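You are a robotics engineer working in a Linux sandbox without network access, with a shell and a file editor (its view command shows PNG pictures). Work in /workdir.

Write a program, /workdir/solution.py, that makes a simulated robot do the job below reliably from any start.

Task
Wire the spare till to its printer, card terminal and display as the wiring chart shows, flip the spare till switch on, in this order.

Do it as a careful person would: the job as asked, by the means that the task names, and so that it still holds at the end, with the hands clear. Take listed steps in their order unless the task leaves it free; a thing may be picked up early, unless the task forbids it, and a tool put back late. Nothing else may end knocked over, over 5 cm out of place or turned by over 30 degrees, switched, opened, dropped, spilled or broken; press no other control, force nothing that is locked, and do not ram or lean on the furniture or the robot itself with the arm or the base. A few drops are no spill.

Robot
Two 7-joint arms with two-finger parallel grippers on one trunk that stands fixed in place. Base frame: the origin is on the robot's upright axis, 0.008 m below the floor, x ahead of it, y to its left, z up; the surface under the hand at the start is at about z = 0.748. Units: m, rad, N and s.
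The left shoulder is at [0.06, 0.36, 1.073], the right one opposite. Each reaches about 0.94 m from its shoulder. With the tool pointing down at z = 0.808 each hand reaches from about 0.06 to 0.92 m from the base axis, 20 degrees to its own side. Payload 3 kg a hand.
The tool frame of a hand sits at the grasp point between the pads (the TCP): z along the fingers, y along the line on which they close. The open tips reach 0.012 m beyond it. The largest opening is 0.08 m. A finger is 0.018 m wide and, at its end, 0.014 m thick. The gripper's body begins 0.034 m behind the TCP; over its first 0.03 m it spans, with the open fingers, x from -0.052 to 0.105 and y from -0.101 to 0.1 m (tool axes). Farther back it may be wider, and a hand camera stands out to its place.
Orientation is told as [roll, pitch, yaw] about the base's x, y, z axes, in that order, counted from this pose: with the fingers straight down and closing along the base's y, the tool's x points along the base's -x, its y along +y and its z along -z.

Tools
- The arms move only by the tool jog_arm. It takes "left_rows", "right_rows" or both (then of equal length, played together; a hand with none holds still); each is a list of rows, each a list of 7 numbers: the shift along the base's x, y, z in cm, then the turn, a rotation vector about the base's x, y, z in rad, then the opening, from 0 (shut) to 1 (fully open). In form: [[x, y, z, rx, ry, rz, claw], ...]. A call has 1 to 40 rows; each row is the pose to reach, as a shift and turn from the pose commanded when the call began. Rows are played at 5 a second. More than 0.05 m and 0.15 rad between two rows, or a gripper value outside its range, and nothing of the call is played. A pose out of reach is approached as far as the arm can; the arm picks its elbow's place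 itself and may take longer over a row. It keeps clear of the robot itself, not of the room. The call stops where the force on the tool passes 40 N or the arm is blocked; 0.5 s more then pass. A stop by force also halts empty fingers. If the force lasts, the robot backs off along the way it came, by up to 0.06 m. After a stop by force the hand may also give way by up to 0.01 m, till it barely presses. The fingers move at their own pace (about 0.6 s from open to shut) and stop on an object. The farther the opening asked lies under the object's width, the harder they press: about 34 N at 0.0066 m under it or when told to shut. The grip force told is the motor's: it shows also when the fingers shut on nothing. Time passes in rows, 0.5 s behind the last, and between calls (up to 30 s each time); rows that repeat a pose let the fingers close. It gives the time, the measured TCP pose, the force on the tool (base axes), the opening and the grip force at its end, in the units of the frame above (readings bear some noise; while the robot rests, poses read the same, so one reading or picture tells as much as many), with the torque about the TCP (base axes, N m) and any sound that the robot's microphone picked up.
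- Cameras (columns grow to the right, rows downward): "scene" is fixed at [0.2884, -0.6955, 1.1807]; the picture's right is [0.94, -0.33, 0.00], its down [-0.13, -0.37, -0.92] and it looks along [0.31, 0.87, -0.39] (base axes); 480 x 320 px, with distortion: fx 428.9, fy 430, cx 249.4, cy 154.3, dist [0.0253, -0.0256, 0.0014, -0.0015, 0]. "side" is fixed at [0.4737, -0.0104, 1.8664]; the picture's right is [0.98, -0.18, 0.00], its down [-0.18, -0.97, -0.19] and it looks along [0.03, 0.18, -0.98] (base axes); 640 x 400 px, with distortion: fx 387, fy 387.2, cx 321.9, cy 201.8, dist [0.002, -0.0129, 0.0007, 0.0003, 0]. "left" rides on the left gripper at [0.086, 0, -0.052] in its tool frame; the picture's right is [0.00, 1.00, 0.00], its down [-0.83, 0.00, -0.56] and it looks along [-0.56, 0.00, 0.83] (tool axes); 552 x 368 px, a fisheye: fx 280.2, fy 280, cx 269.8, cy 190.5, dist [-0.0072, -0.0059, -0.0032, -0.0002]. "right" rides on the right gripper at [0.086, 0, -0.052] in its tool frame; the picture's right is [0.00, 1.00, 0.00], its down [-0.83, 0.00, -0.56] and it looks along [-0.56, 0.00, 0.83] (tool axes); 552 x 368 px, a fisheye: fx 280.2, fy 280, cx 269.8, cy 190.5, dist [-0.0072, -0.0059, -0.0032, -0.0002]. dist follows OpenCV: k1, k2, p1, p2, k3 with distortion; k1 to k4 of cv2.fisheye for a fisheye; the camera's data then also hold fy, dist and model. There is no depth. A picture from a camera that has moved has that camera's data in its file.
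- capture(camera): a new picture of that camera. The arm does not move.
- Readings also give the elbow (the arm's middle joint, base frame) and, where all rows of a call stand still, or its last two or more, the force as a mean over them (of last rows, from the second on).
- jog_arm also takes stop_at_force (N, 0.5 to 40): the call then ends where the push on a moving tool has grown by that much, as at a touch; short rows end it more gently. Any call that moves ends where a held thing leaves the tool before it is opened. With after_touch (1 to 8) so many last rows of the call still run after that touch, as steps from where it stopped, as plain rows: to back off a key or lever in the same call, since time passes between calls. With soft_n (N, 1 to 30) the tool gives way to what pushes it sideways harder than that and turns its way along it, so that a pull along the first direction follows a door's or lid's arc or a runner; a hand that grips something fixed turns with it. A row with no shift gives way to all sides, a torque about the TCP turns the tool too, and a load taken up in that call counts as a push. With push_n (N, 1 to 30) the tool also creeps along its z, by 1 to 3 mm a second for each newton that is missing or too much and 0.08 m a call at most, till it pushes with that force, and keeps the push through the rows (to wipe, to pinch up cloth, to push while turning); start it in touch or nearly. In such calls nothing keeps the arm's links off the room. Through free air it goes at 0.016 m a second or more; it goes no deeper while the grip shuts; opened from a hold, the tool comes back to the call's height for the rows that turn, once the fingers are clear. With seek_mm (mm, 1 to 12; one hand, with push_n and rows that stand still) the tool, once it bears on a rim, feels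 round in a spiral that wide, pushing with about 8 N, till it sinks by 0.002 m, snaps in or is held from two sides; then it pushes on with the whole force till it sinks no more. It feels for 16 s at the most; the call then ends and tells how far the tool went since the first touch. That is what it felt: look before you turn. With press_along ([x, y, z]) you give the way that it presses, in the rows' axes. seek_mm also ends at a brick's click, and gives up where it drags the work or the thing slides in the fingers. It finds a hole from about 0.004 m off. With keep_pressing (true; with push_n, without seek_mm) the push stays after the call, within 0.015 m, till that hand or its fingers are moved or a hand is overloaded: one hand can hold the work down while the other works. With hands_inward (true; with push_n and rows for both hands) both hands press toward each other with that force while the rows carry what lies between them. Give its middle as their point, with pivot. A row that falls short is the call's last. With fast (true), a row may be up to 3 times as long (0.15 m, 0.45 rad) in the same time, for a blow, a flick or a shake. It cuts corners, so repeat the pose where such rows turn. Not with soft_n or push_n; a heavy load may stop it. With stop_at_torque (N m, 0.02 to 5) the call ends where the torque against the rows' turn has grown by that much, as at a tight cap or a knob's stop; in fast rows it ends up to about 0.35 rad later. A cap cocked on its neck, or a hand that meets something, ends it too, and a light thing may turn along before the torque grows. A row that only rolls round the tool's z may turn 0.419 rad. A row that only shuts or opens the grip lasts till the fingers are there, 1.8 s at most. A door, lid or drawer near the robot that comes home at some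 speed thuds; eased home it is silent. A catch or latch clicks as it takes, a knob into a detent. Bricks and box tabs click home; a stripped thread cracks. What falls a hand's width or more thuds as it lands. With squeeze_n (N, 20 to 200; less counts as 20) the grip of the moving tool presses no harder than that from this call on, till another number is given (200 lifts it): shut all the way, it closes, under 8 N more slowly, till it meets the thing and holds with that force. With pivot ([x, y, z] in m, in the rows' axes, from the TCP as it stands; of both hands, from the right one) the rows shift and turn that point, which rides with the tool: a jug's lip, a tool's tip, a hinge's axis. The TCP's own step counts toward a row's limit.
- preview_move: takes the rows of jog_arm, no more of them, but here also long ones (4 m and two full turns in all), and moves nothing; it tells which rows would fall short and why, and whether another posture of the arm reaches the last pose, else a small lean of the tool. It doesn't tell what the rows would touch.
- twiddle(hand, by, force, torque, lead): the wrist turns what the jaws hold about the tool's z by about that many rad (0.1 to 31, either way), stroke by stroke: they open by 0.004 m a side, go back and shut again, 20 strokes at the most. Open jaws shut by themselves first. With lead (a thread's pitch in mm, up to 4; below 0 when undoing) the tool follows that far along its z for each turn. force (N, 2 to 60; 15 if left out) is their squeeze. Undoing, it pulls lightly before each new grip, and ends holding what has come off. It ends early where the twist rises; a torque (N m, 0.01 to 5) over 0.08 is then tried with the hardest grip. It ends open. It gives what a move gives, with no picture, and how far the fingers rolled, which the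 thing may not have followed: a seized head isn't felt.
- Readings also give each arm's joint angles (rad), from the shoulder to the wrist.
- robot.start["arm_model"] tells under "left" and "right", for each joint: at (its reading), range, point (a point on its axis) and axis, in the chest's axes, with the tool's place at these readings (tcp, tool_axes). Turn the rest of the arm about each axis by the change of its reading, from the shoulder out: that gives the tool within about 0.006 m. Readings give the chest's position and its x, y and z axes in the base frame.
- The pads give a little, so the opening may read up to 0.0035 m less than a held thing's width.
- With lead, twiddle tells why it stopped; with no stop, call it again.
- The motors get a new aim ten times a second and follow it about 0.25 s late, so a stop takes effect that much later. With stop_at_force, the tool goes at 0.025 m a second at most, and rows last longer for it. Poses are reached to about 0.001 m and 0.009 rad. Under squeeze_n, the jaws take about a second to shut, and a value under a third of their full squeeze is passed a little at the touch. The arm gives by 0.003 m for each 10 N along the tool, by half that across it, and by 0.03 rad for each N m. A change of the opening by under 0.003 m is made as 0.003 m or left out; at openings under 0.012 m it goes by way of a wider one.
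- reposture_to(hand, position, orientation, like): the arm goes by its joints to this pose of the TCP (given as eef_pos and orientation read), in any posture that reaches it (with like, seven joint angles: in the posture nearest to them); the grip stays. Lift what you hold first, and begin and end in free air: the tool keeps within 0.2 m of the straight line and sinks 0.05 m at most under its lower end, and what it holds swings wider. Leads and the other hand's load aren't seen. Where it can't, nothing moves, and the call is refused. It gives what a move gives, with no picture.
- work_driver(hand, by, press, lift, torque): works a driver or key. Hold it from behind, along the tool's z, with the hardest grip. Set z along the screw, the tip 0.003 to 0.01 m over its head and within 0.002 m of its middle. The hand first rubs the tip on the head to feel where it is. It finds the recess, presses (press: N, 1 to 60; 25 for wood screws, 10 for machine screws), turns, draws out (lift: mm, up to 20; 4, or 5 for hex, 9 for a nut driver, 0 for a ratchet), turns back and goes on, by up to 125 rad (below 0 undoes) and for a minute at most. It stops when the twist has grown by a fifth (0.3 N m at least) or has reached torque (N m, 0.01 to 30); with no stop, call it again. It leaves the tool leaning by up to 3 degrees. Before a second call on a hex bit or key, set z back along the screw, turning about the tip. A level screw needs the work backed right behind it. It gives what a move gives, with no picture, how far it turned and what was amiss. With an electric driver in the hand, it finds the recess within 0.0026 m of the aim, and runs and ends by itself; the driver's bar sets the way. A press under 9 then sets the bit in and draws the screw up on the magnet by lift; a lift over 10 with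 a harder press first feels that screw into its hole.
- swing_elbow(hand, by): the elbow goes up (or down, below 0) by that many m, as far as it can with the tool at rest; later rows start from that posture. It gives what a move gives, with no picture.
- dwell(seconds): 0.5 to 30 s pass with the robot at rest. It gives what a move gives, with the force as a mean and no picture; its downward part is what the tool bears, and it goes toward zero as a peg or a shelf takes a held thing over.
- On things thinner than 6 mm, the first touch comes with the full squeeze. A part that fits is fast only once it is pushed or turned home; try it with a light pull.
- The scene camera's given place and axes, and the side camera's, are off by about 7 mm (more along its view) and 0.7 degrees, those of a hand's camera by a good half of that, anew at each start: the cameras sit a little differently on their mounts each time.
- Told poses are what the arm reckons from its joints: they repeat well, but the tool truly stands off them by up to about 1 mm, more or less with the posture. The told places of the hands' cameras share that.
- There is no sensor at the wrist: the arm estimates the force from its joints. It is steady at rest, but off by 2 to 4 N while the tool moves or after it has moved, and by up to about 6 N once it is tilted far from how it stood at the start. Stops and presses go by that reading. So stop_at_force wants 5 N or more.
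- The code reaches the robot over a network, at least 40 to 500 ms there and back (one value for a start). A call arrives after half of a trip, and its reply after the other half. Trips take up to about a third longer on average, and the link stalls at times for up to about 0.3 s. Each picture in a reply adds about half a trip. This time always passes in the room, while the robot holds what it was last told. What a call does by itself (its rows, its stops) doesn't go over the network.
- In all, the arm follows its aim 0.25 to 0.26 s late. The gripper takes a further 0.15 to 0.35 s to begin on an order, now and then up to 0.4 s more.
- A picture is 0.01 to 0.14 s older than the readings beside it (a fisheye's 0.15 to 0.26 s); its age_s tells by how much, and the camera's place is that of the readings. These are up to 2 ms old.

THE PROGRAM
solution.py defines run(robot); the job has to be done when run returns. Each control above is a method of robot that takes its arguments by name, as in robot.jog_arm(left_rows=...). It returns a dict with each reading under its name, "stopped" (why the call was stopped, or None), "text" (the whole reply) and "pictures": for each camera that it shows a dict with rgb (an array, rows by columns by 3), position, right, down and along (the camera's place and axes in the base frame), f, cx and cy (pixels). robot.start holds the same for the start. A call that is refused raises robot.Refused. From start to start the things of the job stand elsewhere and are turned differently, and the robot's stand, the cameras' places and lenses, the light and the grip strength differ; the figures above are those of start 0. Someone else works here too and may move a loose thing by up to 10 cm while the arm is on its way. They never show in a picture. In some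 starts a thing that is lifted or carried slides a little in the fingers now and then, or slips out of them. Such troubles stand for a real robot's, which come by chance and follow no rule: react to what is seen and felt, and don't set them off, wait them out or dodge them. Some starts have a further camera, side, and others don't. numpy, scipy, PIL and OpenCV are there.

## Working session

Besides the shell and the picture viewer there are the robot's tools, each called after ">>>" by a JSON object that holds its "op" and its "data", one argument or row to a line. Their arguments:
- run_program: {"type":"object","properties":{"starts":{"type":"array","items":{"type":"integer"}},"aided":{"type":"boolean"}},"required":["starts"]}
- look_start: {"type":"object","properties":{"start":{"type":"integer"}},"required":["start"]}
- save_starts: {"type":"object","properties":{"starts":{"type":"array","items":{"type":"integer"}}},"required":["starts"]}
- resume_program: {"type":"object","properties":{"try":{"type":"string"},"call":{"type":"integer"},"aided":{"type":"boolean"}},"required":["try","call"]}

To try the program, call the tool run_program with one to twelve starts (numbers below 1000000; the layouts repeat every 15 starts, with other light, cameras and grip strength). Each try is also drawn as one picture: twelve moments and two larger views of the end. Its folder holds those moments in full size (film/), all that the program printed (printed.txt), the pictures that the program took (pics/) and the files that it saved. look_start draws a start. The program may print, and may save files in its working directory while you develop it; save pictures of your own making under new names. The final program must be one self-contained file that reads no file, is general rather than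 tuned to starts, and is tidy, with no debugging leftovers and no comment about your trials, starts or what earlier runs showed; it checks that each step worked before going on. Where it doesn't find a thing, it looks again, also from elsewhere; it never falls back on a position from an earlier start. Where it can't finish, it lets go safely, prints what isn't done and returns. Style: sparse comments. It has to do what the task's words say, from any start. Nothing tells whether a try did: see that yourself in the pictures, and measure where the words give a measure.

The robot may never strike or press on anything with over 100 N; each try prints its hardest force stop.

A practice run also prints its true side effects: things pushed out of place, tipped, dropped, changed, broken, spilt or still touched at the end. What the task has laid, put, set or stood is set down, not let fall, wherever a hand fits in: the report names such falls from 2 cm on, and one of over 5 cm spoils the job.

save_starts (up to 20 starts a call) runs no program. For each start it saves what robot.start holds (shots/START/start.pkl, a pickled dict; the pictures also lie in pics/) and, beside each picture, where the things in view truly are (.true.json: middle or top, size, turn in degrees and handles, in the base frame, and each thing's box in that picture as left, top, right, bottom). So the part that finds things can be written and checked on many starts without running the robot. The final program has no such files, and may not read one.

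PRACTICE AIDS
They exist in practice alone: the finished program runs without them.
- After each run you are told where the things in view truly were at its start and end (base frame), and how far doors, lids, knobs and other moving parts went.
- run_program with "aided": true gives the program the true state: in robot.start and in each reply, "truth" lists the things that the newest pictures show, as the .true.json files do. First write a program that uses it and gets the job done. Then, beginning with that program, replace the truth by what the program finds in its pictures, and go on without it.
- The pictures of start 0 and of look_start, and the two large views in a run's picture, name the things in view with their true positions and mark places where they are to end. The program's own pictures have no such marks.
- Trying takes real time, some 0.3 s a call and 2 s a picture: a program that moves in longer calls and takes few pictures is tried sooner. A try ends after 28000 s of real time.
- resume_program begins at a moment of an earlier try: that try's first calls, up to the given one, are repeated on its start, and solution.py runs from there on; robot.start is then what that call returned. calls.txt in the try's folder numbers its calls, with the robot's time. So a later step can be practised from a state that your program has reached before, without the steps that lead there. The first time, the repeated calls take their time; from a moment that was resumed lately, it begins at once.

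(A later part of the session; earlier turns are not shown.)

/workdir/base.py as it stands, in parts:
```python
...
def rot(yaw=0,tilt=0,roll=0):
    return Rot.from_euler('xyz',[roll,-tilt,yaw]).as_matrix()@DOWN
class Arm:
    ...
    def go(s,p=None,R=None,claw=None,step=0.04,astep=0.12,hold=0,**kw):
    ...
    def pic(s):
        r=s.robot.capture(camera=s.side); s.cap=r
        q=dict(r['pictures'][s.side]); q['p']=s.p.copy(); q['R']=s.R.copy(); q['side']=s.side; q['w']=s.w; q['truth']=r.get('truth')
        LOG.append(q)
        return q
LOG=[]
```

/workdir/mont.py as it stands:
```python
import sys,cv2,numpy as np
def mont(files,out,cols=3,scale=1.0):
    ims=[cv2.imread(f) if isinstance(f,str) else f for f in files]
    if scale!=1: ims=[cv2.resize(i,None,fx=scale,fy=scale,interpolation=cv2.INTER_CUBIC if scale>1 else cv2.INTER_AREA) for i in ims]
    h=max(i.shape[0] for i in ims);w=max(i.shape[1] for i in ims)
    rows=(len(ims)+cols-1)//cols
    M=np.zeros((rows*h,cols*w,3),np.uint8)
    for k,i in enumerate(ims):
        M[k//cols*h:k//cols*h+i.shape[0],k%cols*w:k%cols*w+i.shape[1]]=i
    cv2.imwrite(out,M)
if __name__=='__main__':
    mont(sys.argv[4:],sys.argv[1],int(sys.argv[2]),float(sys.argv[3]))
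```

```bash
cd /workdir; cat > vis0.py <<'E'
import numpy as np, cv2
from scipy.spatial.transform import Rotation as Rot
from scipy.optimize import least_squares
from scipy import ndimage as ndi
class View:
    def __init__(s,q,corr=np.zeros(6)):
        s.q=q; s.rgb=np.asarray(q['rgb']); s.f=np.array([q['f'],q['fy']]); s.c=np.array([q['cx'],q['cy']]); s.k=np.array(q['dist'])
        s.pos0=np.array(q['position']); s.A0=Rot.from_matrix(np.array([q['right'],q['down'],q['along']]).T).as_matrix()
        s.gray=s.rgb.astype(np.float32).mean(2)
        s.set(corr)
    def set(s,corr):
        s.pos=s.pos0+s.A0@corr[:3]; s.A=s.A0@Rot.from_rotvec(corr[3:]).as_matrix()
    def lens(s,X):
        r=np.hypot(X[...,0],X[...,1])+1e-12; t=np.arctan2(r,X[...,2]); t2=np.minimum(t*t,2)
        d=t*(1+t2*(s.k[0]+t2*(s.k[1]+t2*(s.k[2]+t2*s.k[3]))))
        return X[...,:2]*(d/r)[...,None]*s.f+s.c
    def project(s,P): return s.lens((np.asarray(P)-s.pos)@s.A)
    def unlens(s,uv):
        m=(np.asarray(uv,float)-s.c)/s.f; d=np.linalg.norm(m,axis=-1)+1e-12; t=d.copy()
        for _ in range(6):
            t2=t*t; t=d/(1+t2*(s.k[0]+t2*(s.k[1]+t2*(s.k[2]+t2*s.k[3]))))
        return np.concatenate([m*(np.sin(t)/d)[...,None],np.cos(t)[...,None]],-1)
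    def ray(s,uv): return s.unlens(uv)@s.A.T
    def onz(s,uv,z):
        d=s.ray(uv); return s.pos+d*((z-s.pos[2])/d[...,2])[...,None]
    def sample(s,P,img=None):
        uv=s.project(P).astype(np.float32)
        return cv2.remap(s.rgb if img is None else img,uv[...,0],uv[...,1],cv2.INTER_LINEAR)
def holes(v):
    g=cv2.GaussianBlur(v.gray,(0,0),0.7)
    bg=cv2.morphologyEx(g,cv2.MORPH_CLOSE,np.ones((31,31),np.uint8))
    n,lab,st,cen=cv2.connectedComponentsWithStats((g<0.62*bg).astype(np.uint8))
    out=[]
    for i in range(1,n):
        x,y,w,h,a=st[i]
        if a<15 or a>1500 or x<6 or y<6 or x+w>546 or y+h>362: continue
        m=(lab[y-6:y+h+6,x-6:x+w+6]==i).astype(np.uint8); gg=g[y-6:y+h+6,x-6:x+w+6]
        d=ndi.distance_transform_edt(1-m); ring=gg[(d>2)&(d<=4)]
        r=cv2.minAreaRect(np.argwhere(m)[:,::-1].astype(np.float32))
        if a/((r[1][0]+1)*(r[1][1]+1))<0.7 or ring.std()>0.08*ring.mean() or gg[m>0].min()>0.5*ring.mean(): continue
        c=v.rgb[y-6:y+h+6,x-6:x+w+6][m>0].mean(0)
        if c.max()-c.min()>25: continue
        wt=np.clip((ring.mean()-gg)/(ring.mean()-np.median(gg[m>0])),0,1)*(d<=2)
        cy,cx=ndi.center_of_mass(wt); out.append((x-6+cx,y-6+cy))
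    return np.array(out).reshape(-1,2)
E
python3 - <<'E'
import pickle
from vis0 import *
from mont import mont
np.set_printoptions(precision=4,suppress=True,linewidth=150)
L=pickle.load(open('runs/003_start0/log.pkl','rb'))
V=[View(q) for q in L]
obs=[]
for i,v in enumerate(V):
    h=holes(v)
    for uv in h:
        P=v.onz(uv,0.748+0.035)
        if 0.7<P[0]<0.9 and abs(P[1])<0.6: obs.append((i,uv,P)); print(i,uv,P)
pickle.dump(obs,open('v/obs.pkl','wb'))
E
```

```text
0 [380.291 242.179] [0.706  0.5196 0.783 ]
0 [313.8772 249.4885] [0.7121 0.4583 0.783 ]
0 [ 42.1038 253.3219] [0.7446 0.1347 0.783 ]
0 [ 66.7612 254.8261] [0.7393 0.185  0.783 ]
0 [ 97.3693 256.1737] [0.7343 0.2353 0.783 ]
0 [135.3153 256.9584] [0.7293 0.286  0.783 ]
1 [446.9789 176.1048] [0.7045 0.5213 0.783 ]
1 [345.2984 182.3627] [0.7107 0.4593 0.783 ]
1 [ 72.3389 200.8379] [0.7282 0.2858 0.783 ]
1 [ 32.6348 203.6664] [0.7331 0.2355 0.783 ]
2 [493.7759 194.0312] [0.7042 0.5214 0.783 ]
2 [371.3466 202.6576] [0.7103 0.4586 0.783 ]
2 [ 32.3932 213.7851] [0.727  0.2854 0.783 ]
3 [453.596  202.0718] [0.7297 0.2924 0.783 ]
3 [384.4047 208.0985] [0.735  0.2408 0.783 ]
3 [301.182  213.8312] [0.7402 0.1894 0.783 ]
3 [216.5464 218.1402] [0.7455 0.1381 0.783 ]
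3 [144.3945 220.4092] [0.7505 0.0872 0.783 ]
3 [ 30.4375 221.2283] [ 0.7636 -0.0443  0.783 ]
4 [422.0379 220.183 ] [0.7302 0.2916 0.783 ]
4 [315.2697 228.0182] [0.7353 0.2393 0.783 ]
4 [202.8055 231.893 ] [0.7404 0.1876 0.783 ]
4 [114.6546 231.7852] [0.7453 0.1365 0.783 ]
4 [ 54.8762 229.8839] [0.7503 0.0852 0.783 ]
5 [493.8891 215.9297] [0.7306 0.2945 0.783 ]
5 [417.1716 224.6935] [0.7357 0.2417 0.783 ]
5 [313.6693 232.4341] [0.7408 0.1894 0.783 ]
5 [205.0685 236.0582] [0.7459 0.1375 0.783 ]
5 [118.7662 235.3497] [0.7506 0.0863 0.783 ]
6 [498.5942 219.7082] [0.7359 0.2445 0.783 ]
6 [428.0617 228.5754] [0.7408 0.1917 0.783 ]
6 [331.9657 236.9398] [0.7463 0.1396 0.783 ]
6 [ 46.9154 236.2492] [ 0.7637 -0.0454  0.783 ]
6 [226.758  240.8932] [0.751  0.0878 0.783 ]
7 [316.8129 132.8132] [0.7437 0.1398 0.783 ]
7 [239.1481 139.837 ] [0.7489 0.0888 0.783 ]
11 [513.429  207.2793] [0.7363 0.1766 0.783 ]
11 [473.0644 213.6981] [0.742  0.1302 0.783 ]
11 [420.0135 220.7527] [0.7478 0.0832 0.783 ]
11 [237.2169 235.7333] [ 0.7627 -0.0408  0.783 ]
11 [ 81.9508 238.0158] [ 0.779  -0.1773  0.783 ]
12 [504.4904 222.1166] [0.7354 0.121  0.783 ]
12 [448.2924 231.2088] [0.7417 0.0778 0.783 ]
12 [230.339  249.0862] [ 0.7588 -0.0397  0.783 ]
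12 [ 57.8175 245.4362] [ 0.778  -0.1756  0.783 ]
13 [525.5158 211.2962] [0.745  0.0743 0.783 ]
13 [413.6543 229.8765] [ 0.7602 -0.0461  0.783 ]
13 [226.2046 245.7235] [ 0.7767 -0.1794  0.783 ]
14 [438.1008 239.627 ] [ 0.7544 -0.0507  0.783 ]
14 [217.2353 255.2067] [ 0.772  -0.1783  0.783 ]
15 [535.4742 300.9441] [0.7281 0.1694 0.783 ]
15 [499.5964 318.792 ] [0.734  0.1247 0.783 ]
16 [539.2568 295.5301] [0.72   0.2699 0.783 ]
16 [502.6343 313.6863] [0.7258 0.225  0.783 ]
16 [ 16.8171 325.2894] [ 0.7777 -0.1748  0.783 ]
16 [386.4718 351.1567] [0.738  0.1335 0.783 ]
```

```bash
cd /workdir; cat base.py > solution.py; cat >> solution.py <<'E'
def run(robot):
    L,R=Arm(robot,'left'),Arm(robot,'right')
    sw=[t for t in robot.start['truth'] if 'switch' in t['name']][0]
    piv=np.array(sw['pivot']); tz=piv[2]-0.060
    L.go([0.45,0.33,1.08],rot(),hold=1); L.pic()
    R.go([0.45,-0.25,1.08],rot(),hold=1); R.pic()
    for A,ys,sg in((L,[0.38,0.2],1),(R,[-0.28,-0.1],-1)):
        A.go([0.56,ys[0],0.90],rot(0,-0.4),hold=1); A.pic()
        for y in ys:
            A.go([0.64,y,0.88],rot(0,0.4),hold=1); A.pic()
        c=np.array([piv[0]-0.06,piv[1]+0.09+0.04*sg,tz+0.035])
        for d,yaw,t,ro in [((-0.05,0,0.045),0,0.45,0),((-0.09,0.04,0.05),-0.5,0.3,0),((-0.09,-0.04,0.05),0.5,0.3,0),((-0.05,0,0.05),0,0.0,0)]:
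            A.go(c+d,rot(yaw,t,ro),hold=2); A.pic()
        for y in ([0.36] if sg>0 else [-0.14,-0.27]):
            A.go([0.69,piv[1]+y,tz+0.08],rot(0,0.45),hold=2); A.pic()
        A.go([0.55,0.33*sg,0.95],rot())
    pickle.dump(LOG,open('log.pkl','wb'))
E
```

```text
(no output)
```

>>> {"op": "run_program", "data": {
  "starts": [0,1,2,3,4,5,6,7],
  "aided": true
}}

```text
start 0: the program ran to its end; ended at 51 s after 40 calls; force stops 0; side effects: none; picture: runs/004_start0/film.png
truly, at the start (base frame, m): blue lead middle [0.406, 0.452, 0.749]; blue plug middle [0.533, 0.559, 0.753], turned -94.0 degrees; blue plug middle [0.518, 0.33, 0.753], turned -94.0 degrees; yellow lead middle [0.51, 0.141, 0.75]; yellow plug middle [0.595, 0.286, 0.754], turned -74.0 degrees; yellow plug middle [0.66, 0.065, 0.754], turned -74.0 degrees; red lead middle [0.542, -0.153, 0.75]; red plug middle [0.663, -0.039, 0.754], turned -90.0 degrees; red plug middle [0.661, -0.269, 0.754], turned -90.0 degrees; spare till switch middle [0.806, 0.093, 0.81], turned to -12.0 degrees (shut -12.0, open 12.0)
truly, at the end (base frame, m): blue lead middle [0.406, 0.452, 0.749]; blue plug middle [0.533, 0.559, 0.753], turned -94.0 degrees; blue plug middle [0.518, 0.33, 0.753], turned -94.0 degrees; yellow lead middle [0.51, 0.141, 0.75]; yellow plug middle [0.595, 0.286, 0.754], turned -74.0 degrees; yellow plug middle [0.66, 0.065, 0.754], turned -74.0 degrees; red lead middle [0.542, -0.153, 0.75]; red plug middle [0.663, -0.039, 0.754], turned -90.0 degrees; red plug middle [0.661, -0.269, 0.754], turned -90.0 degrees; spare till switch middle [0.806, 0.093, 0.81], turned to -12.0 degrees (shut -12.0, open 12.0)
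truly, parts that move: spare till switch turns from -12 (shut) to 12 (open) degrees: -12 at the start, -12 to -12 on the way, -12 at the end

start 1: the program ran to its end; ended at 52 s after 40 calls; force stops 0; side effects: none; picture: runs/004_start1/film.png
truly, at the start (base frame, m): blue lead middle [0.52, 0.316, 0.743]; blue plug middle [0.618, 0.449, 0.747], turned -81.0 degrees; blue plug middle [0.66, 0.223, 0.747], turned -83.0 degrees; yellow lead middle [0.562, 0.251, 0.744]; yellow plug middle [0.679, 0.366, 0.748], turned -87.0 degrees; yellow plug middle [0.691, 0.137, 0.748], turned -92.0 degrees; red lead middle [0.595, -0.22, 0.743]; red plug middle [0.7, -0.091, 0.747], turned -83.0 degrees; red plug middle [0.729, -0.319, 0.747], turned -83.0 degrees; spare till switch middle [0.808, 0.056, 0.804], turned to -12.0 degrees (shut -12.0, open 12.0)
truly, at the end (base frame, m): blue lead middle [0.52, 0.316, 0.743]; blue plug middle [0.618, 0.449, 0.747], turned -81.0 degrees; blue plug middle [0.66, 0.223, 0.747], turned -83.0 degrees; yellow lead middle [0.562, 0.251, 0.744]; yellow plug middle [0.679, 0.366, 0.748], turned -87.0 degrees; yellow plug middle [0.691, 0.137, 0.748], turned -92.0 degrees; red lead middle [0.595, -0.22, 0.743]; red plug middle [0.7, -0.091, 0.747], turned -83.0 degrees; red plug middle [0.729, -0.319, 0.747], turned -83.0 degrees; spare till switch middle [0.808, 0.056, 0.804], turned to -12.0 degrees (shut -12.0, open 12.0)
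truly, parts that move: spare till switch turns from -12 (shut) to 12 (open) degrees: -12 at the start, -12 to -12 on the way, -12 at the end

start 2: the program ran to its end; ended at 57 s after 40 calls; force stops 0; side effects: none; picture: runs/004_start2/film.png
truly, at the start (base frame, m): blue lead middle [0.59, 0.382, 0.74]; blue plug middle [0.706, 0.501, 0.743], turned -88.0 degrees; blue plug middle [0.715, 0.271, 0.743], turned -88.0 degrees; yellow lead middle [0.532, 0.143, 0.74]; yellow plug middle [0.681, 0.221, 0.744], turned -105.0 degrees; yellow plug middle [0.619, 0.0, 0.744], turned -105.0 degrees; red lead middle [0.575, -0.212, 0.74]; red plug middle [0.681, -0.084, 0.744], turned -83.0 degrees; red plug middle [0.708, -0.312, 0.744], turned -83.0 degrees; spare till switch middle [0.824, -0.03, 0.8], turned to -12.0 degrees (shut -12.0, open 12.0)
truly, at the end (base frame, m): blue lead middle [0.59, 0.382, 0.74]; blue plug middle [0.706, 0.501, 0.743], turned -88.0 degrees; blue plug middle [0.715, 0.271, 0.743], turned -88.0 degrees; yellow lead middle [0.532, 0.143, 0.74]; yellow plug middle [0.681, 0.221, 0.744], turned -105.0 degrees; yellow plug middle [0.619, 0.0, 0.744], turned -105.0 degrees; red lead middle [0.575, -0.212, 0.74]; red plug middle [0.681, -0.084, 0.744], turned -83.0 degrees; red plug middle [0.708, -0.312, 0.744], turned -83.0 degrees; spare till switch middle [0.824, -0.03, 0.8], turned to -12.0 degrees (shut -12.0, open 12.0)
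truly, parts that move: spare till switch turns from -12 (shut) to 12 (open) degrees: -12 at the start, -12 to -12 on the way, -12 at the end

start 3: the program ran to its end; ended at 46 s after 40 calls; force stops 0; side effects: none; picture: runs/004_start3/film.png
truly, at the start (base frame, m): blue lead middle [0.62, 0.372, 0.741]; blue plug middle [0.766, 0.451, 0.744], turned -105.0 degrees; blue plug middle [0.705, 0.229, 0.744], turned -105.0 degrees; yellow lead middle [0.566, 0.027, 0.741]; yellow plug middle [0.68, 0.15, 0.745], turned -86.0 degrees; yellow plug middle [0.695, -0.079, 0.745], turned -86.0 degrees; red lead middle [0.437, -0.165, 0.737]; red plug middle [0.592, -0.106, 0.745], turned -113.0 degrees; red plug middle [0.502, -0.318, 0.745], turned -113.0 degrees; spare till switch middle [0.817, -0.126, 0.801], turned to -12.0 degrees (shut -12.0, open 12.0)
truly, at the end (base frame, m): blue lead middle [0.62, 0.372, 0.741]; blue plug middle [0.766, 0.451, 0.744], turned -105.0 degrees; blue plug middle [0.705, 0.229, 0.744], turned -105.0 degrees; yellow lead middle [0.566, 0.027, 0.741]; yellow plug middle [0.68, 0.15, 0.745], turned -86.0 degrees; yellow plug middle [0.695, -0.079, 0.745], turned -86.0 degrees; red lead middle [0.437, -0.165, 0.737]; red plug middle [0.592, -0.106, 0.745], turned -113.0 degrees; red plug middle [0.502, -0.318, 0.745], turned -113.0 degrees; spare till switch middle [0.817, -0.126, 0.801], turned to -12.0 degrees (shut -12.0, open 12.0)
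truly, parts that move: spare till switch turns from -12 (shut) to 12 (open) degrees: -12 at the start, -12 to -12 on the way, -12 at the end

start 4: the program ran to its end; ended at 51 s after 40 calls; force stops 0; side effects: none; picture: runs/004_start4/film.png
truly, at the start (base frame, m): blue lead middle [0.567, 0.443, 0.736]; blue plug middle [0.72, 0.509, 0.739], turned -111.0 degrees; blue plug middle [0.64, 0.293, 0.739], turned -110.0 degrees; yellow lead middle [0.518, -0.019, 0.736]; yellow plug middle [0.632, 0.063, 0.74], turned -91.0 degrees; yellow plug middle [0.629, -0.167, 0.74], turned -91.0 degrees; red lead middle [0.415, -0.211, 0.733]; red plug middle [0.466, -0.053, 0.74], turned -61.0 degrees; red plug middle [0.576, -0.255, 0.74], turned -61.0 degrees; spare till switch middle [0.797, -0.042, 0.796], turned to -12.0 degrees (shut -12.0, open 12.0)
truly, at the end (base frame, m): blue lead middle [0.567, 0.443, 0.736]; blue plug middle [0.72, 0.509, 0.739], turned -111.0 degrees; blue plug middle [0.64, 0.293, 0.739], turned -110.0 degrees; yellow lead middle [0.518, -0.019, 0.736]; yellow plug middle [0.632, 0.063, 0.74], turned -91.0 degrees; yellow plug middle [0.629, -0.167, 0.74], turned -91.0 degrees; red lead middle [0.415, -0.211, 0.733]; red plug middle [0.466, -0.053, 0.74], turned -61.0 degrees; red plug middle [0.576, -0.255, 0.74], turned -61.0 degrees; spare till switch middle [0.797, -0.042, 0.796], turned to -12.0 degrees (shut -12.0, open 12.0)
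truly, parts that move: spare till switch turns from -12 (shut) to 12 (open) degrees: -12 at the start, -12 to -12 on the way, -12 at the end

start 5: the program ran to its end; ended at 50 s after 40 calls; force stops 0; side effects: none; picture: runs/004_start5/film.png
truly, at the start (base frame, m): blue lead middle [0.452, 0.2, 0.747]; blue plug middle [0.598, 0.266, 0.749], turned -111.0 degrees; blue plug middle [0.532, 0.047, 0.75], turned -112.0 degrees; yellow lead middle [0.499, 0.046, 0.746]; yellow plug middle [0.639, 0.139, 0.75], turned -100.0 degrees; yellow plug middle [0.6, -0.087, 0.75], turned -100.0 degrees; red lead middle [0.515, -0.373, 0.746]; red plug middle [0.55, -0.21, 0.75], turned -56.0 degrees; red plug middle [0.679, -0.4, 0.75], turned -56.0 degrees; spare till switch middle [0.791, -0.089, 0.806], turned to -12.0 degrees (shut -12.0, open 12.0)
truly, at the end (base frame, m): blue lead middle [0.452, 0.2, 0.747]; blue plug middle [0.598, 0.266, 0.749], turned -111.0 degrees; blue plug middle [0.532, 0.047, 0.75], turned -112.0 degrees; yellow lead middle [0.499, 0.046, 0.746]; yellow plug middle [0.639, 0.139, 0.75], turned -100.0 degrees; yellow plug middle [0.6, -0.087, 0.75], turned -100.0 degrees; red lead middle [0.515, -0.373, 0.746]; red plug middle [0.55, -0.21, 0.75], turned -56.0 degrees; red plug middle [0.679, -0.4, 0.75], turned -56.0 degrees; spare till switch middle [0.791, -0.089, 0.806], turned to -12.0 degrees (shut -12.0, open 12.0)
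truly, parts that move: spare till switch turns from -12 (shut) to 12 (open) degrees: -12 at the start, -12 to -12 on the way, -12 at the end

start 6: the program ran to its end; ended at 53 s after 40 calls; force stops 0; side effects: none; picture: runs/004_start6/film.png
truly, at the start (base frame, m): blue lead middle [0.502, 0.299, 0.751]; blue plug middle [0.619, 0.417, 0.754], turned -88.0 degrees; blue plug middle [0.626, 0.187, 0.754], turned -88.0 degrees; yellow lead middle [0.5, 0.096, 0.752]; yellow plug middle [0.599, 0.232, 0.755], turned -79.0 degrees; yellow plug middle [0.642, 0.006, 0.755], turned -79.0 degrees; red lead middle [0.536, -0.203, 0.751]; red plug middle [0.605, -0.052, 0.755], turned -68.0 degrees; red plug middle [0.69, -0.266, 0.755], turned -68.0 degrees; spare till switch middle [0.818, 0.006, 0.811], turned to -12.0 degrees (shut -12.0, open 12.0)
truly, at the end (base frame, m): blue lead middle [0.502, 0.299, 0.751]; blue plug middle [0.619, 0.417, 0.754], turned -88.0 degrees; blue plug middle [0.626, 0.187, 0.754], turned -88.0 degrees; yellow lead middle [0.5, 0.096, 0.752]; yellow plug middle [0.599, 0.232, 0.755], turned -79.0 degrees; yellow plug middle [0.642, 0.006, 0.755], turned -79.0 degrees; red lead middle [0.536, -0.203, 0.751]; red plug middle [0.605, -0.052, 0.755], turned -68.0 degrees; red plug middle [0.69, -0.266, 0.755], turned -68.0 degrees; spare till switch middle [0.818, 0.006, 0.811], turned to -12.0 degrees (shut -12.0, open 12.0)
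truly, parts that move: spare till switch turns from -12 (shut) to 12 (open) degrees: -12 at the start, -12 to -12 on the way, -12 at the end

start 7: the program ran to its end; ended at 51 s after 40 calls; force stops 0; side effects: none; picture: runs/004_start7/film.png
truly, at the start (base frame, m): blue lead middle [0.458, 0.431, 0.737]; blue plug middle [0.615, 0.485, 0.74], turned -115.0 degrees; blue plug middle [0.519, 0.276, 0.74], turned -115.0 degrees; yellow lead middle [0.601, 0.21, 0.737]; yellow plug middle [0.734, 0.313, 0.741], turned -95.0 degrees; yellow plug middle [0.712, 0.084, 0.741], turned -95.0 degrees; red lead middle [0.586, -0.155, 0.737]; red plug middle [0.718, -0.054, 0.74], turned -97.0 degrees; red plug middle [0.692, -0.283, 0.74], turned -97.0 degrees; spare till switch middle [0.827, 0.02, 0.797], turned to -12.0 degrees (shut -12.0, open 12.0)
truly, at the end (base frame, m): blue lead middle [0.458, 0.431, 0.737]; blue plug middle [0.615, 0.485, 0.74], turned -115.0 degrees; blue plug middle [0.519, 0.276, 0.74], turned -115.0 degrees; yellow lead middle [0.601, 0.21, 0.737]; yellow plug middle [0.734, 0.313, 0.741], turned -95.0 degrees; yellow plug middle [0.712, 0.084, 0.741], turned -95.0 degrees; red lead middle [0.586, -0.155, 0.737]; red plug middle [0.718, -0.054, 0.74], turned -97.0 degrees; red plug middle [0.692, -0.283, 0.74], turned -97.0 degrees; spare till switch middle [0.827, 0.02, 0.797], turned to -12.0 degrees (shut -12.0, open 12.0)
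truly, parts that move: spare till switch turns from -12 (shut) to 12 (open) degrees: -12 at the start, -12 to -12 on the way, -12 at the end
```

>>> {"op": "run_program", "data": {
  "starts": [8,9,10,11,12,13,14],
  "aided": true
}}

```text
start 8: the program ran to its end; ended at 58 s after 40 calls; force stops 0; side effects: none; picture: runs/005_start8/film.png
truly, at the start (base frame, m): blue lead middle [0.481, 0.247, 0.752]; blue plug middle [0.568, 0.389, 0.754], turned -75.0 degrees; blue plug middle [0.627, 0.167, 0.754], turned -75.0 degrees; yellow lead middle [0.534, 0.132, 0.751]; yellow plug middle [0.678, 0.219, 0.755], turned -102.0 degrees; yellow plug middle [0.629, -0.006, 0.755], turned -102.0 degrees; red lead middle [0.493, -0.211, 0.751]; red plug middle [0.538, -0.051, 0.754], turned -59.0 degrees; red plug middle [0.655, -0.249, 0.754], turned -59.0 degrees; spare till switch middle [0.808, 0.012, 0.811], turned to -12.0 degrees (shut -12.0, open 12.0)
truly, at the end (base frame, m): blue lead middle [0.481, 0.247, 0.752]; blue plug middle [0.568, 0.389, 0.754], turned -75.0 degrees; blue plug middle [0.627, 0.167, 0.754], turned -75.0 degrees; yellow lead middle [0.534, 0.132, 0.751]; yellow plug middle [0.678, 0.219, 0.755], turned -102.0 degrees; yellow plug middle [0.629, -0.006, 0.755], turned -102.0 degrees; red lead middle [0.493, -0.211, 0.751]; red plug middle [0.538, -0.051, 0.754], turned -59.0 degrees; red plug middle [0.655, -0.249, 0.754], turned -59.0 degrees; spare till switch middle [0.808, 0.012, 0.811], turned to -12.0 degrees (shut -12.0, open 12.0)
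truly, parts that move: spare till switch turns from -12 (shut) to 12 (open) degrees: -12 at the start, -12 to -12 on the way, -12 at the end

start 9: the program ran to its end; ended at 45 s after 40 calls; force stops 0; side effects: none; picture: runs/005_start9/film.png
truly, at the start (base frame, m): blue lead middle [0.597, 0.344, 0.733]; blue plug middle [0.752, 0.405, 0.736], turned -112.0 degrees; blue plug middle [0.665, 0.191, 0.736], turned -112.0 degrees; yellow lead middle [0.496, -0.02, 0.734]; yellow plug middle [0.653, 0.066, 0.737], turned -99.0 degrees; yellow plug middle [0.576, -0.158, 0.737], turned -102.0 degrees; red lead middle [0.439, -0.232, 0.73]; red plug middle [0.561, -0.118, 0.736], turned -93.0 degrees; red plug middle [0.558, -0.349, 0.736], turned -91.0 degrees; spare till switch middle [0.814, -0.141, 0.793], turned to -12.0 degrees (shut -12.0, open 12.0)
truly, at the end (base frame, m): blue lead middle [0.597, 0.344, 0.733]; blue plug middle [0.752, 0.405, 0.736], turned -112.0 degrees; blue plug middle [0.665, 0.191, 0.736], turned -112.0 degrees; yellow lead middle [0.496, -0.02, 0.734]; yellow plug middle [0.653, 0.066, 0.737], turned -99.0 degrees; yellow plug middle [0.576, -0.158, 0.737], turned -102.0 degrees; red lead middle [0.439, -0.232, 0.73]; red plug middle [0.561, -0.118, 0.736], turned -93.0 degrees; red plug middle [0.558, -0.349, 0.736], turned -91.0 degrees; spare till switch middle [0.814, -0.141, 0.793], turned to -12.0 degrees (shut -12.0, open 12.0)
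truly, parts that move: spare till switch turns from -12 (shut) to 12 (open) degrees: -12 at the start, -12 to -12 on the way, -12 at the end

start 10: the program ran to its end; ended at 57 s after 40 calls; force stops 0; side effects: none; picture: runs/005_start10/film.png
truly, at the start (base frame, m): blue lead middle [0.426, 0.211, 0.74]; blue plug middle [0.516, 0.35, 0.744], turned -77.0 degrees; blue plug middle [0.57, 0.127, 0.744], turned -77.0 degrees; yellow lead middle [0.5, 0.104, 0.741]; yellow plug middle [0.653, 0.173, 0.745], turned -109.0 degrees; yellow plug middle [0.578, -0.045, 0.745], turned -109.0 degrees; red lead middle [0.537, -0.177, 0.741]; red plug middle [0.69, -0.11, 0.745], turned -110.0 degrees; red plug middle [0.611, -0.327, 0.745], turned -110.0 degrees; spare till switch middle [0.792, -0.012, 0.801], turned to -12.0 degrees (shut -12.0, open 12.0)
truly, at the end (base frame, m): blue lead middle [0.426, 0.211, 0.74]; blue plug middle [0.516, 0.35, 0.744], turned -77.0 degrees; blue plug middle [0.57, 0.127, 0.744], turned -77.0 degrees; yellow lead middle [0.5, 0.104, 0.741]; yellow plug middle [0.653, 0.173, 0.745], turned -109.0 degrees; yellow plug middle [0.578, -0.045, 0.745], turned -109.0 degrees; red lead middle [0.537, -0.177, 0.741]; red plug middle [0.69, -0.11, 0.745], turned -110.0 degrees; red plug middle [0.611, -0.327, 0.745], turned -110.0 degrees; spare till switch middle [0.792, -0.012, 0.801], turned to -12.0 degrees (shut -12.0, open 12.0)
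truly, parts that move: spare till switch turns from -12 (shut) to 12 (open) degrees: -12 at the start, -12 to -12 on the way, -12 at the end

start 11: the program ran to its end; ended at 47 s after 40 calls; force stops 0; side effects: none; picture: runs/005_start11/film.png
truly, at the start (base frame, m): blue lead middle [0.456, 0.268, 0.736]; blue plug middle [0.578, 0.383, 0.743], turned -90.0 degrees; blue plug middle [0.573, 0.151, 0.744], turned -92.0 degrees; yellow lead middle [0.551, 0.073, 0.74]; yellow plug middle [0.684, 0.176, 0.744], turned -96.0 degrees; yellow plug middle [0.661, -0.053, 0.744], turned -96.0 degrees; red lead middle [0.574, -0.254, 0.74]; red plug middle [0.715, -0.166, 0.744], turned -102.0 degrees; red plug middle [0.668, -0.391, 0.744], turned -102.0 degrees; spare till switch middle [0.829, -0.029, 0.8], turned to -12.0 degrees (shut -12.0, open 12.0)
truly, at the end (base frame, m): blue lead middle [0.456, 0.268, 0.736]; blue plug middle [0.578, 0.383, 0.743], turned -90.0 degrees; blue plug middle [0.573, 0.151, 0.744], turned -92.0 degrees; yellow lead middle [0.551, 0.073, 0.74]; yellow plug middle [0.684, 0.176, 0.744], turned -96.0 degrees; yellow plug middle [0.661, -0.053, 0.744], turned -96.0 degrees; red lead middle [0.574, -0.254, 0.74]; red plug middle [0.715, -0.166, 0.744], turned -102.0 degrees; red plug middle [0.668, -0.391, 0.744], turned -102.0 degrees; spare till switch middle [0.829, -0.029, 0.8], turned to -12.0 degrees (shut -12.0, open 12.0)
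truly, parts that move: spare till switch turns from -12 (shut) to 12 (open) degrees: -12 at the start, -12 to -12 on the way, -12 at the end

start 12: the program ran to its end; ended at 50 s after 40 calls; force stops 0; side effects: none; picture: runs/005_start12/film.png
truly, at the start (base frame, m): blue lead middle [0.433, 0.223, 0.742]; blue plug middle [0.557, 0.332, 0.751], turned -92.0 degrees; blue plug middle [0.55, 0.103, 0.752], turned -95.0 degrees; yellow lead middle [0.538, 0.125, 0.748]; yellow plug middle [0.691, 0.194, 0.752], turned -109.0 degrees; yellow plug middle [0.616, -0.023, 0.752], turned -109.0 degrees; red lead middle [0.503, -0.138, 0.748]; red plug middle [0.658, -0.076, 0.752], turned -112.0 degrees; red plug middle [0.572, -0.29, 0.752], turned -112.0 degrees; spare till switch middle [0.804, -0.065, 0.808], turned to -12.0 degrees (shut -12.0, open 12.0)
truly, at the end (base frame, m): blue lead middle [0.433, 0.223, 0.742]; blue plug middle [0.557, 0.332, 0.751], turned -92.0 degrees; blue plug middle [0.55, 0.103, 0.752], turned -95.0 degrees; yellow lead middle [0.538, 0.125, 0.748]; yellow plug middle [0.691, 0.194, 0.752], turned -109.0 degrees; yellow plug middle [0.616, -0.023, 0.752], turned -109.0 degrees; red lead middle [0.503, -0.138, 0.748]; red plug middle [0.658, -0.076, 0.752], turned -112.0 degrees; red plug middle [0.572, -0.29, 0.752], turned -112.0 degrees; spare till switch middle [0.804, -0.065, 0.808], turned to -12.0 degrees (shut -12.0, open 12.0)
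truly, parts that move: spare till switch turns from -12 (shut) to 12 (open) degrees: -12 at the start, -12 to -12 on the way, -12 at the end

start 13: the program ran to its end; ended at 52 s after 40 calls; force stops 0; side effects: none; picture: runs/005_start13/film.png
truly, at the start (base frame, m): blue lead middle [0.512, 0.337, 0.746]; blue plug middle [0.625, 0.459, 0.749], turned -87.0 degrees; blue plug middle [0.639, 0.229, 0.749], turned -87.0 degrees; yellow lead middle [0.47, 0.063, 0.746]; yellow plug middle [0.595, 0.174, 0.75], turned -92.0 degrees; yellow plug middle [0.589, -0.056, 0.75], turned -92.0 degrees; red lead middle [0.476, -0.165, 0.745]; red plug middle [0.632, -0.106, 0.749], turned -113.0 degrees; red plug middle [0.542, -0.318, 0.749], turned -113.0 degrees; spare till switch middle [0.804, -0.013, 0.806], turned to -12.0 degrees (shut -12.0, open 12.0)
truly, at the end (base frame, m): blue lead middle [0.512, 0.337, 0.746]; blue plug middle [0.625, 0.459, 0.749], turned -87.0 degrees; blue plug middle [0.639, 0.229, 0.749], turned -87.0 degrees; yellow lead middle [0.47, 0.063, 0.746]; yellow plug middle [0.595, 0.174, 0.75], turned -92.0 degrees; yellow plug middle [0.589, -0.056, 0.75], turned -92.0 degrees; red lead middle [0.476, -0.165, 0.745]; red plug middle [0.632, -0.106, 0.749], turned -113.0 degrees; red plug middle [0.542, -0.318, 0.749], turned -113.0 degrees; spare till switch middle [0.804, -0.013, 0.806], turned to -12.0 degrees (shut -12.0, open 12.0)
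truly, parts that move: spare till switch turns from -12 (shut) to 12 (open) degrees: -12 at the start, -12 to -12 on the way, -12 at the end

start 14: the program ran to its end; ended at 46 s after 40 calls; force stops 0; side effects: none; picture: runs/005_start14/film.png
truly, at the start (base frame, m): blue lead middle [0.534, 0.273, 0.734]; blue plug middle [0.612, 0.419, 0.737], turned -72.0 degrees; blue plug middle [0.684, 0.201, 0.737], turned -72.0 degrees; yellow lead middle [0.566, -0.11, 0.734]; yellow plug middle [0.674, 0.018, 0.738], turned -83.0 degrees; yellow plug middle [0.701, -0.21, 0.738], turned -83.0 degrees; red lead middle [0.532, -0.194, 0.735]; red plug middle [0.664, -0.091, 0.738], turned -94.0 degrees; red plug middle [0.641, -0.32, 0.738], turned -96.0 degrees; spare till switch middle [0.812, -0.094, 0.794], turned to -12.0 degrees (shut -12.0, open 12.0)
truly, at the end (base frame, m): blue lead middle [0.534, 0.273, 0.734]; blue plug middle [0.612, 0.419, 0.737], turned -72.0 degrees; blue plug middle [0.684, 0.201, 0.737], turned -72.0 degrees; yellow lead middle [0.566, -0.11, 0.734]; yellow plug middle [0.674, 0.018, 0.738], turned -83.0 degrees; yellow plug middle [0.701, -0.21, 0.738], turned -83.0 degrees; red lead middle [0.532, -0.194, 0.735]; red plug middle [0.664, -0.091, 0.738], turned -94.0 degrees; red plug middle [0.641, -0.32, 0.738], turned -96.0 degrees; spare till switch middle [0.812, -0.094, 0.794], turned to -12.0 degrees (shut -12.0, open 12.0)
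truly, parts that move: spare till switch turns from -12 (shut) to 12 (open) degrees: -12 at the start, -12 to -12 on the way, -12 at the end
```

```bash
cd /workdir; ls runs; python3 - <<'E'
import pickle,cv2,numpy as np,glob
from mont import mont
ims=[]
for s in range(15):
    L=pickle.load(open(glob.glob(f'runs/00[45]_start{s}/log.pkl')[0],'rb'))
    a=L[5]['rgb'][::-1,::-1,::-1][70:240]; b=L[9]['rgb'][::-1,::-1,::-1][70:240,100:450]
    ims.append(np.ascontiguousarray(np.hstack([b,a])))
mont(ims,'v/a.png',2,1)
E
```

```text
002_start0
003_start0
004_start0
004_start1
004_start2
004_start3
004_start4
004_start5
004_start6
004_start7
005_start10
005_start11
005_start12
005_start13
005_start14
005_start8
005_start9
```

View /workdir/v/a.png

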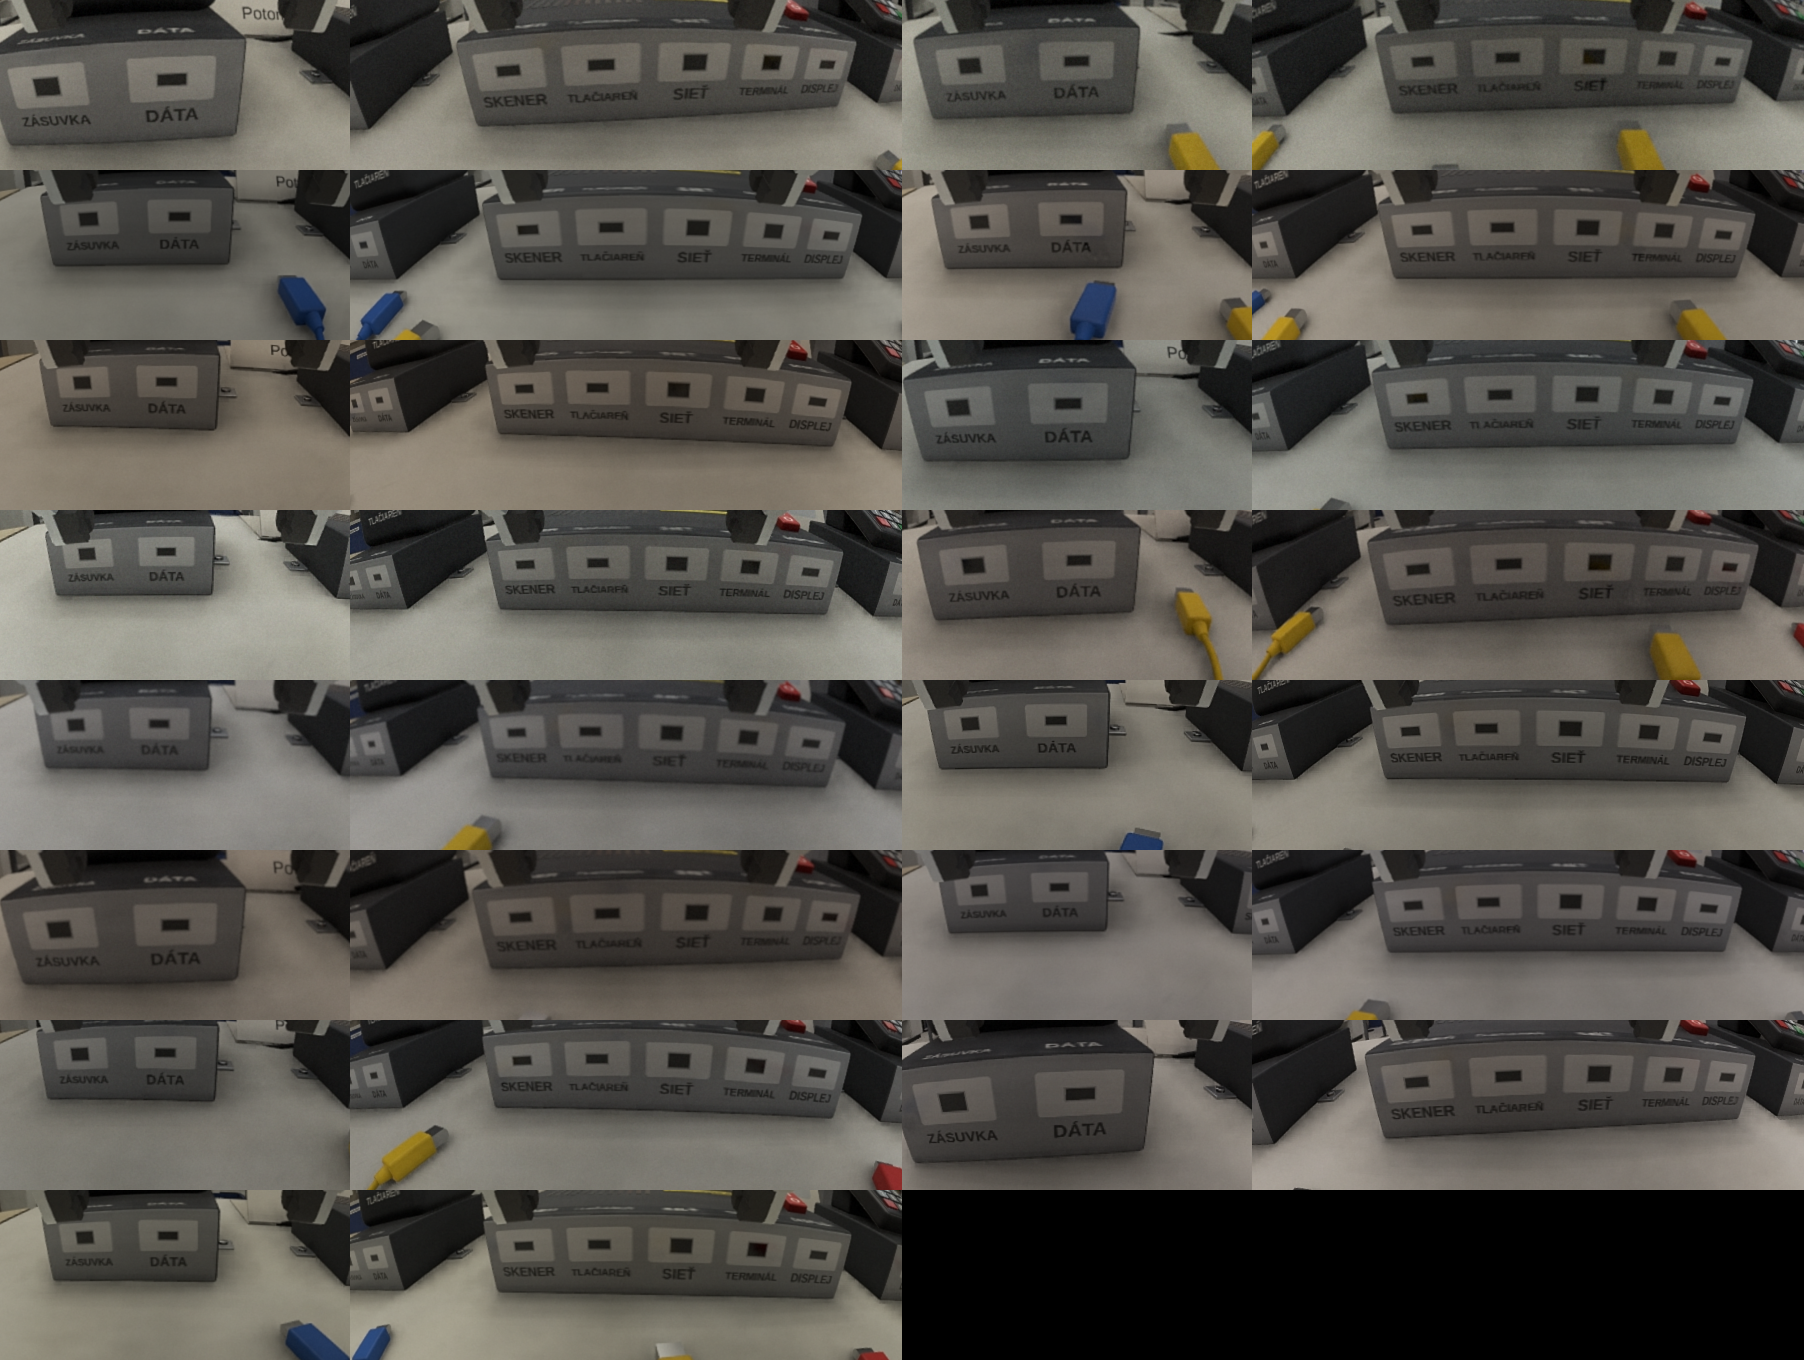

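```bash
cd /workdir; cat > ba0.py <<'E'
import pickle,glob
from vis0 import *
np.set_printoptions(precision=2,suppress=True,linewidth=170)
out={}
for s in range(15):
    L=pickle.load(open(glob.glob(f'runs/00[45]_start{s}/log.pkl')[0],'rb'))
    tr=[t for q in L for t in q['truth']]
    tz=np.mean([t['foot_top_z'][0] for t in tr if 'plug' in t['name']])
    sw=[t for t in tr if 'switch' in t['name']][0]
    for side in('left','right'):
        V=[View(q) for q in L if q['side']==side and q['p'][2]<0.89]
        obs=[];pts=[]
        for i,v in enumerate(V):
            for uv in holes(v):
                P=v.onz(uv,tz+0.035)
                if 0.68<P[0]<0.88 and abs(P[1])<0.6 and np.linalg.norm(P-v.pos)<0.3:
                    d=[np.linalg.norm(P-p) for p in pts]
                    if d and min(d)<0.022: j=int(np.argmin(d))
                    else: pts.append(P); j=len(pts)-1
                    obs.append((i,j,uv))
        keep=[j for j in range(len(pts)) if sum(o[1]==j for o in obs)>=2]
        keep.sort(key=lambda j:-pts[j][1])
        obs=[(i,keep.index(j),uv) for i,j,uv in obs if j in keep]; pts=np.array([pts[j] for j in keep])
        def res(x):
            for v in V: v.set(x[:6])
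            P=x[6:].reshape(-1,3)
            return np.concatenate([V[i].project(P[j])-uv for i,j,uv in obs])
        r=least_squares(res,np.r_[np.zeros(6),pts.ravel()],loss='cauchy',f_scale=0.5,x_scale=0.001)
        P=r.x[6:].reshape(-1,3)
        print(s,side,'mm',r.x[:3]*1e3,'mrad',r.x[3:6]*1e3,'res',np.median(abs(r.fun)).round(2),len(obs),'z',(P[:,2]-tz)*1e3,'sp',np.linalg.norm(np.diff(P,axis=0),axis=1)*1e3)
        out[s,side]=(r.x[:6],P,tz,sw)
pickle.dump(out,open('v/ba0.pkl','wb'))
E
python3 ba0.py
```

```text
0 left mm [-3.05  1.49  5.02] mrad [-1.94  0.54 -3.25] res 0.09 31 z [37.12 36.68 35.97 35.83 35.82 35.85 35.85] sp [ 59.18 169.76  50.07  50.1   49.97  49.75]
0 right mm [-0.52  2.91 -5.11] mrad [-0.06  4.69  8.36] res 0.14 32 z [37.65 37.49 37.48 37.48 37.4  37.35 37.07] sp [ 49.61  49.88  49.93  50.06 129.78 140.17]
1 left mm [ 1.44 -0.71 -3.34] mrad [-0.38 -5.2  -1.53] res 0.08 30 z [37.36 37.09 36.76 36.7  36.98 37.05 37.17] sp [ 59.72 170.3   50.07  50.03  49.8   49.75]
1 right mm [3.21 4.01 2.42] mrad [-8.33  1.01 -0.57] res 0.14 32 z [38.62 39.13 38.58 38.61 38.48 38.19 37.98] sp [ 49.79  50.29  49.87  50.   130.01 140.42]
2 left mm [5.1  1.98 3.48] mrad [-3.67 12.95 -0.79] res 0.1 29 z [36.74 36.42 36.35 36.38 36.63 36.76 36.63] sp [ 59.86 170.05  50.07  49.83  49.7   49.68]
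2 right mm [-2.25  1.13  8.65] mrad [-4.4  -2.51 -1.42] res 0.11 32 z [36.06 36.09 36.09 36.32 36.22 36.08 36.17] sp [ 50.11  50.2   50.03  49.92 130.09 140.24]
3 left mm [ 0.67  2.19 -0.27] mrad [ 4.33  2.3  -4.35] res 0.1 27 z [35.74 35.87 35.93 35.79 36.04 36.05 36.12] sp [ 59.93 169.87  50.02  49.91  49.86  49.71]
3 right mm [-1.09 -0.53 -7.67] mrad [-8.83 -0.9  -4.4 ] res 0.13 36 z [35.23 35.28 35.15 35.1  34.9  35.01 35.33] sp [ 49.92  49.93  50.04  49.97 130.34 139.62]
4 left mm [ 2.43 -2.09  0.2 ] mrad [-4.08  2.75 -4.85] res 0.1 26 z [35.03 35.39 35.15 35.06 35.01 35.02 34.92] sp [ 60.09 169.62  49.87  50.01  49.9   49.9 ]
4 right mm [1.37 2.37 2.14] mrad [-2.06  2.88  3.37] res 0.07 34 z [35.99 35.72 35.84 35.76 35.62 35.57 35.46] sp [ 49.95  49.96  49.98  49.96 129.93 139.95]
5 left mm [-0.07 -0.71  1.11] mrad [-4.96 -2.09 -2.92] res 0.07 28 z [36.82 36.95 37.13 37.1  37.13 37.16 37.16] sp [ 60.05 169.81  50.12  49.95  49.89  49.93]
5 right mm [-0.04  2.56  6.74] mrad [-3.39 -6.64  2.63] res 0.06 35 z [35.29 35.26 35.31 35.33 35.32 35.46 35.56] sp [ 50.03  50.01  49.95  50.07 130.04 139.97]
6 left mm [ 1.77 -1.15 -8.95] mrad [-3.51  6.59  1.84] res 0.09 27 z [36.18 36.33 36.41 36.32 36.43 36.54 36.32] sp [ 60.26 170.16  49.96  49.92  49.77  50.01]
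6 right mm [ 4.47 -0.33 -6.97] mrad [ 2.33 -4.89 -0.87] res 0.07 34 z [35.68 35.71 35.57 35.5  35.42 35.46 35.47] sp [ 49.94  49.94  50.08  50.06 130.   140.04]
7 left mm [ 0.76 -4.04  2.62] mrad [-1.52  0.5  -5.1 ] res 0.1 26 z [36.81 37.01 36.55 36.61 36.54 36.57 36.44] sp [ 59.59 169.72  50.01  50.    49.76  49.9 ]
7 right mm [-0.17  0.85 -3.85] mrad [-8.9   7.04 -5.05] res 0.08 31 z [36.49 36.57 36.43 36.52 36.43 36.58 36.54] sp [ 49.95  50.12  50.13  50.08 130.04 140.18]
8 left mm [-2.38  1.43 -2.81] mrad [ 1.88  0.61 -5.23] res 0.1 26 z [37.41 37.78 36.55 36.61 36.78 37.13 36.89] sp [ 59.39 169.65  50.04  50.05  49.35  50.48]
8 right mm [2.03 0.68 8.07] mrad [-7.16 -3.71 -2.16] res 0.14 32 z [37.65 37.65 37.69 37.6  37.56 37.64 37.61 37.38] sp [ 50.01  49.84  49.87  49.86 130.16   0.81 140.81]
9 left mm [-9.1  -0.96  0.1 ] mrad [-2.49 -0.52 -2.32] res 0.09 25 z [37.55 37.61 37.39 37.3  37.56 37.75 37.38] sp [ 60.13 169.93  50.51  50.11  49.77  49.89]
9 right mm [-4.83  2.25 -8.03] mrad [-5.42 10.47  0.1 ] res 0.1 36 z [34.98 34.91 34.93 34.88 34.92 34.53 34.45] sp [ 50.5   50.05  50.03  49.8  129.95 139.55]
10 left mm [2.38 2.72 4.72] mrad [-0.5   3.6   6.53] res 0.07 29 z [35.39 35.35 35.27 35.4  35.52 35.6  35.59] sp [ 59.87 170.08  49.91  49.89  49.67  49.63]
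10 right mm [-0.03 -1.51  1.07] mrad [-1.28 -1.7   0.77] res 0.09 33 z [36.14 35.99 36.1  36.12 36.09 36.1  36.26] sp [ 49.98  50.05  50.03  50.06 129.95 139.74]
11 left mm [-3.77  0.16 -4.79] mrad [ 9.21 -4.04  3.93] res 0.08 26 z [37.21 37.57 36.34 36.3  36.31 36.34 36.26] sp [ 59.36 169.9   50.08  50.08  50.21  50.09]
11 right mm [ 1.27 -1.36 -6.76] mrad [-5.43  5.37  2.41] res 0.12 33 z [36.8  36.64 36.75 36.82 36.7  36.41 35.74] sp [ 50.08  50.14  50.02  49.95 130.11 140.55]
12 left mm [-0.69 -6.77 -0.62] mrad [-1.66  3.99 -5.84] res 0.09 24 z [37.32 37.34 37.32 37.25 37.38 37.45 37.43] sp [ 60.04 169.8   50.34  50.23  49.91  49.9 ]
12 right mm [-0.89  3.03 -9.33] mrad [-10.6    4.94  -3.43] res 0.12 34 z [35.41 35.66 35.76 35.76 35.74 36.29 35.67 35.72] sp [ 50.39  50.31  50.09  49.95 128.71   2.08 140.19]
13 left mm [-1.54 -4.25  0.  ] mrad [-0.35  3.95 -4.41] res 0.09 28 z [36.13 36.28 36.39 36.41 36.44 36.46 36.38] sp [ 60.22 169.94  49.82  49.83  49.69  49.74]
13 right mm [-2.76  2.24 -5.25] mrad [1.83 4.47 7.08] res 0.07 32 z [35.89 36.13 36.01 35.99 35.9  35.73 35.66] sp [ 49.95  50.06  49.85  49.99 129.94 140.26]
14 left mm [ 2.02 -0.37 -2.42] mrad [-9.55  8.36 -2.54] res 0.15 29 z [36.22 36.33 35.96 35.84 35.65 35.68 35.67] sp [ 59.86 169.9   50.17  50.11  50.31  49.93]
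14 right mm [ 1.63 -0.86 -4.86] mrad [-4.08 -0.13 -0.65] res 0.11 34 z [36.5  36.31 36.21 36.19 36.1  35.95 36.01] sp [ 50.    50.11  50.14  50.13 130.12 140.03]
```

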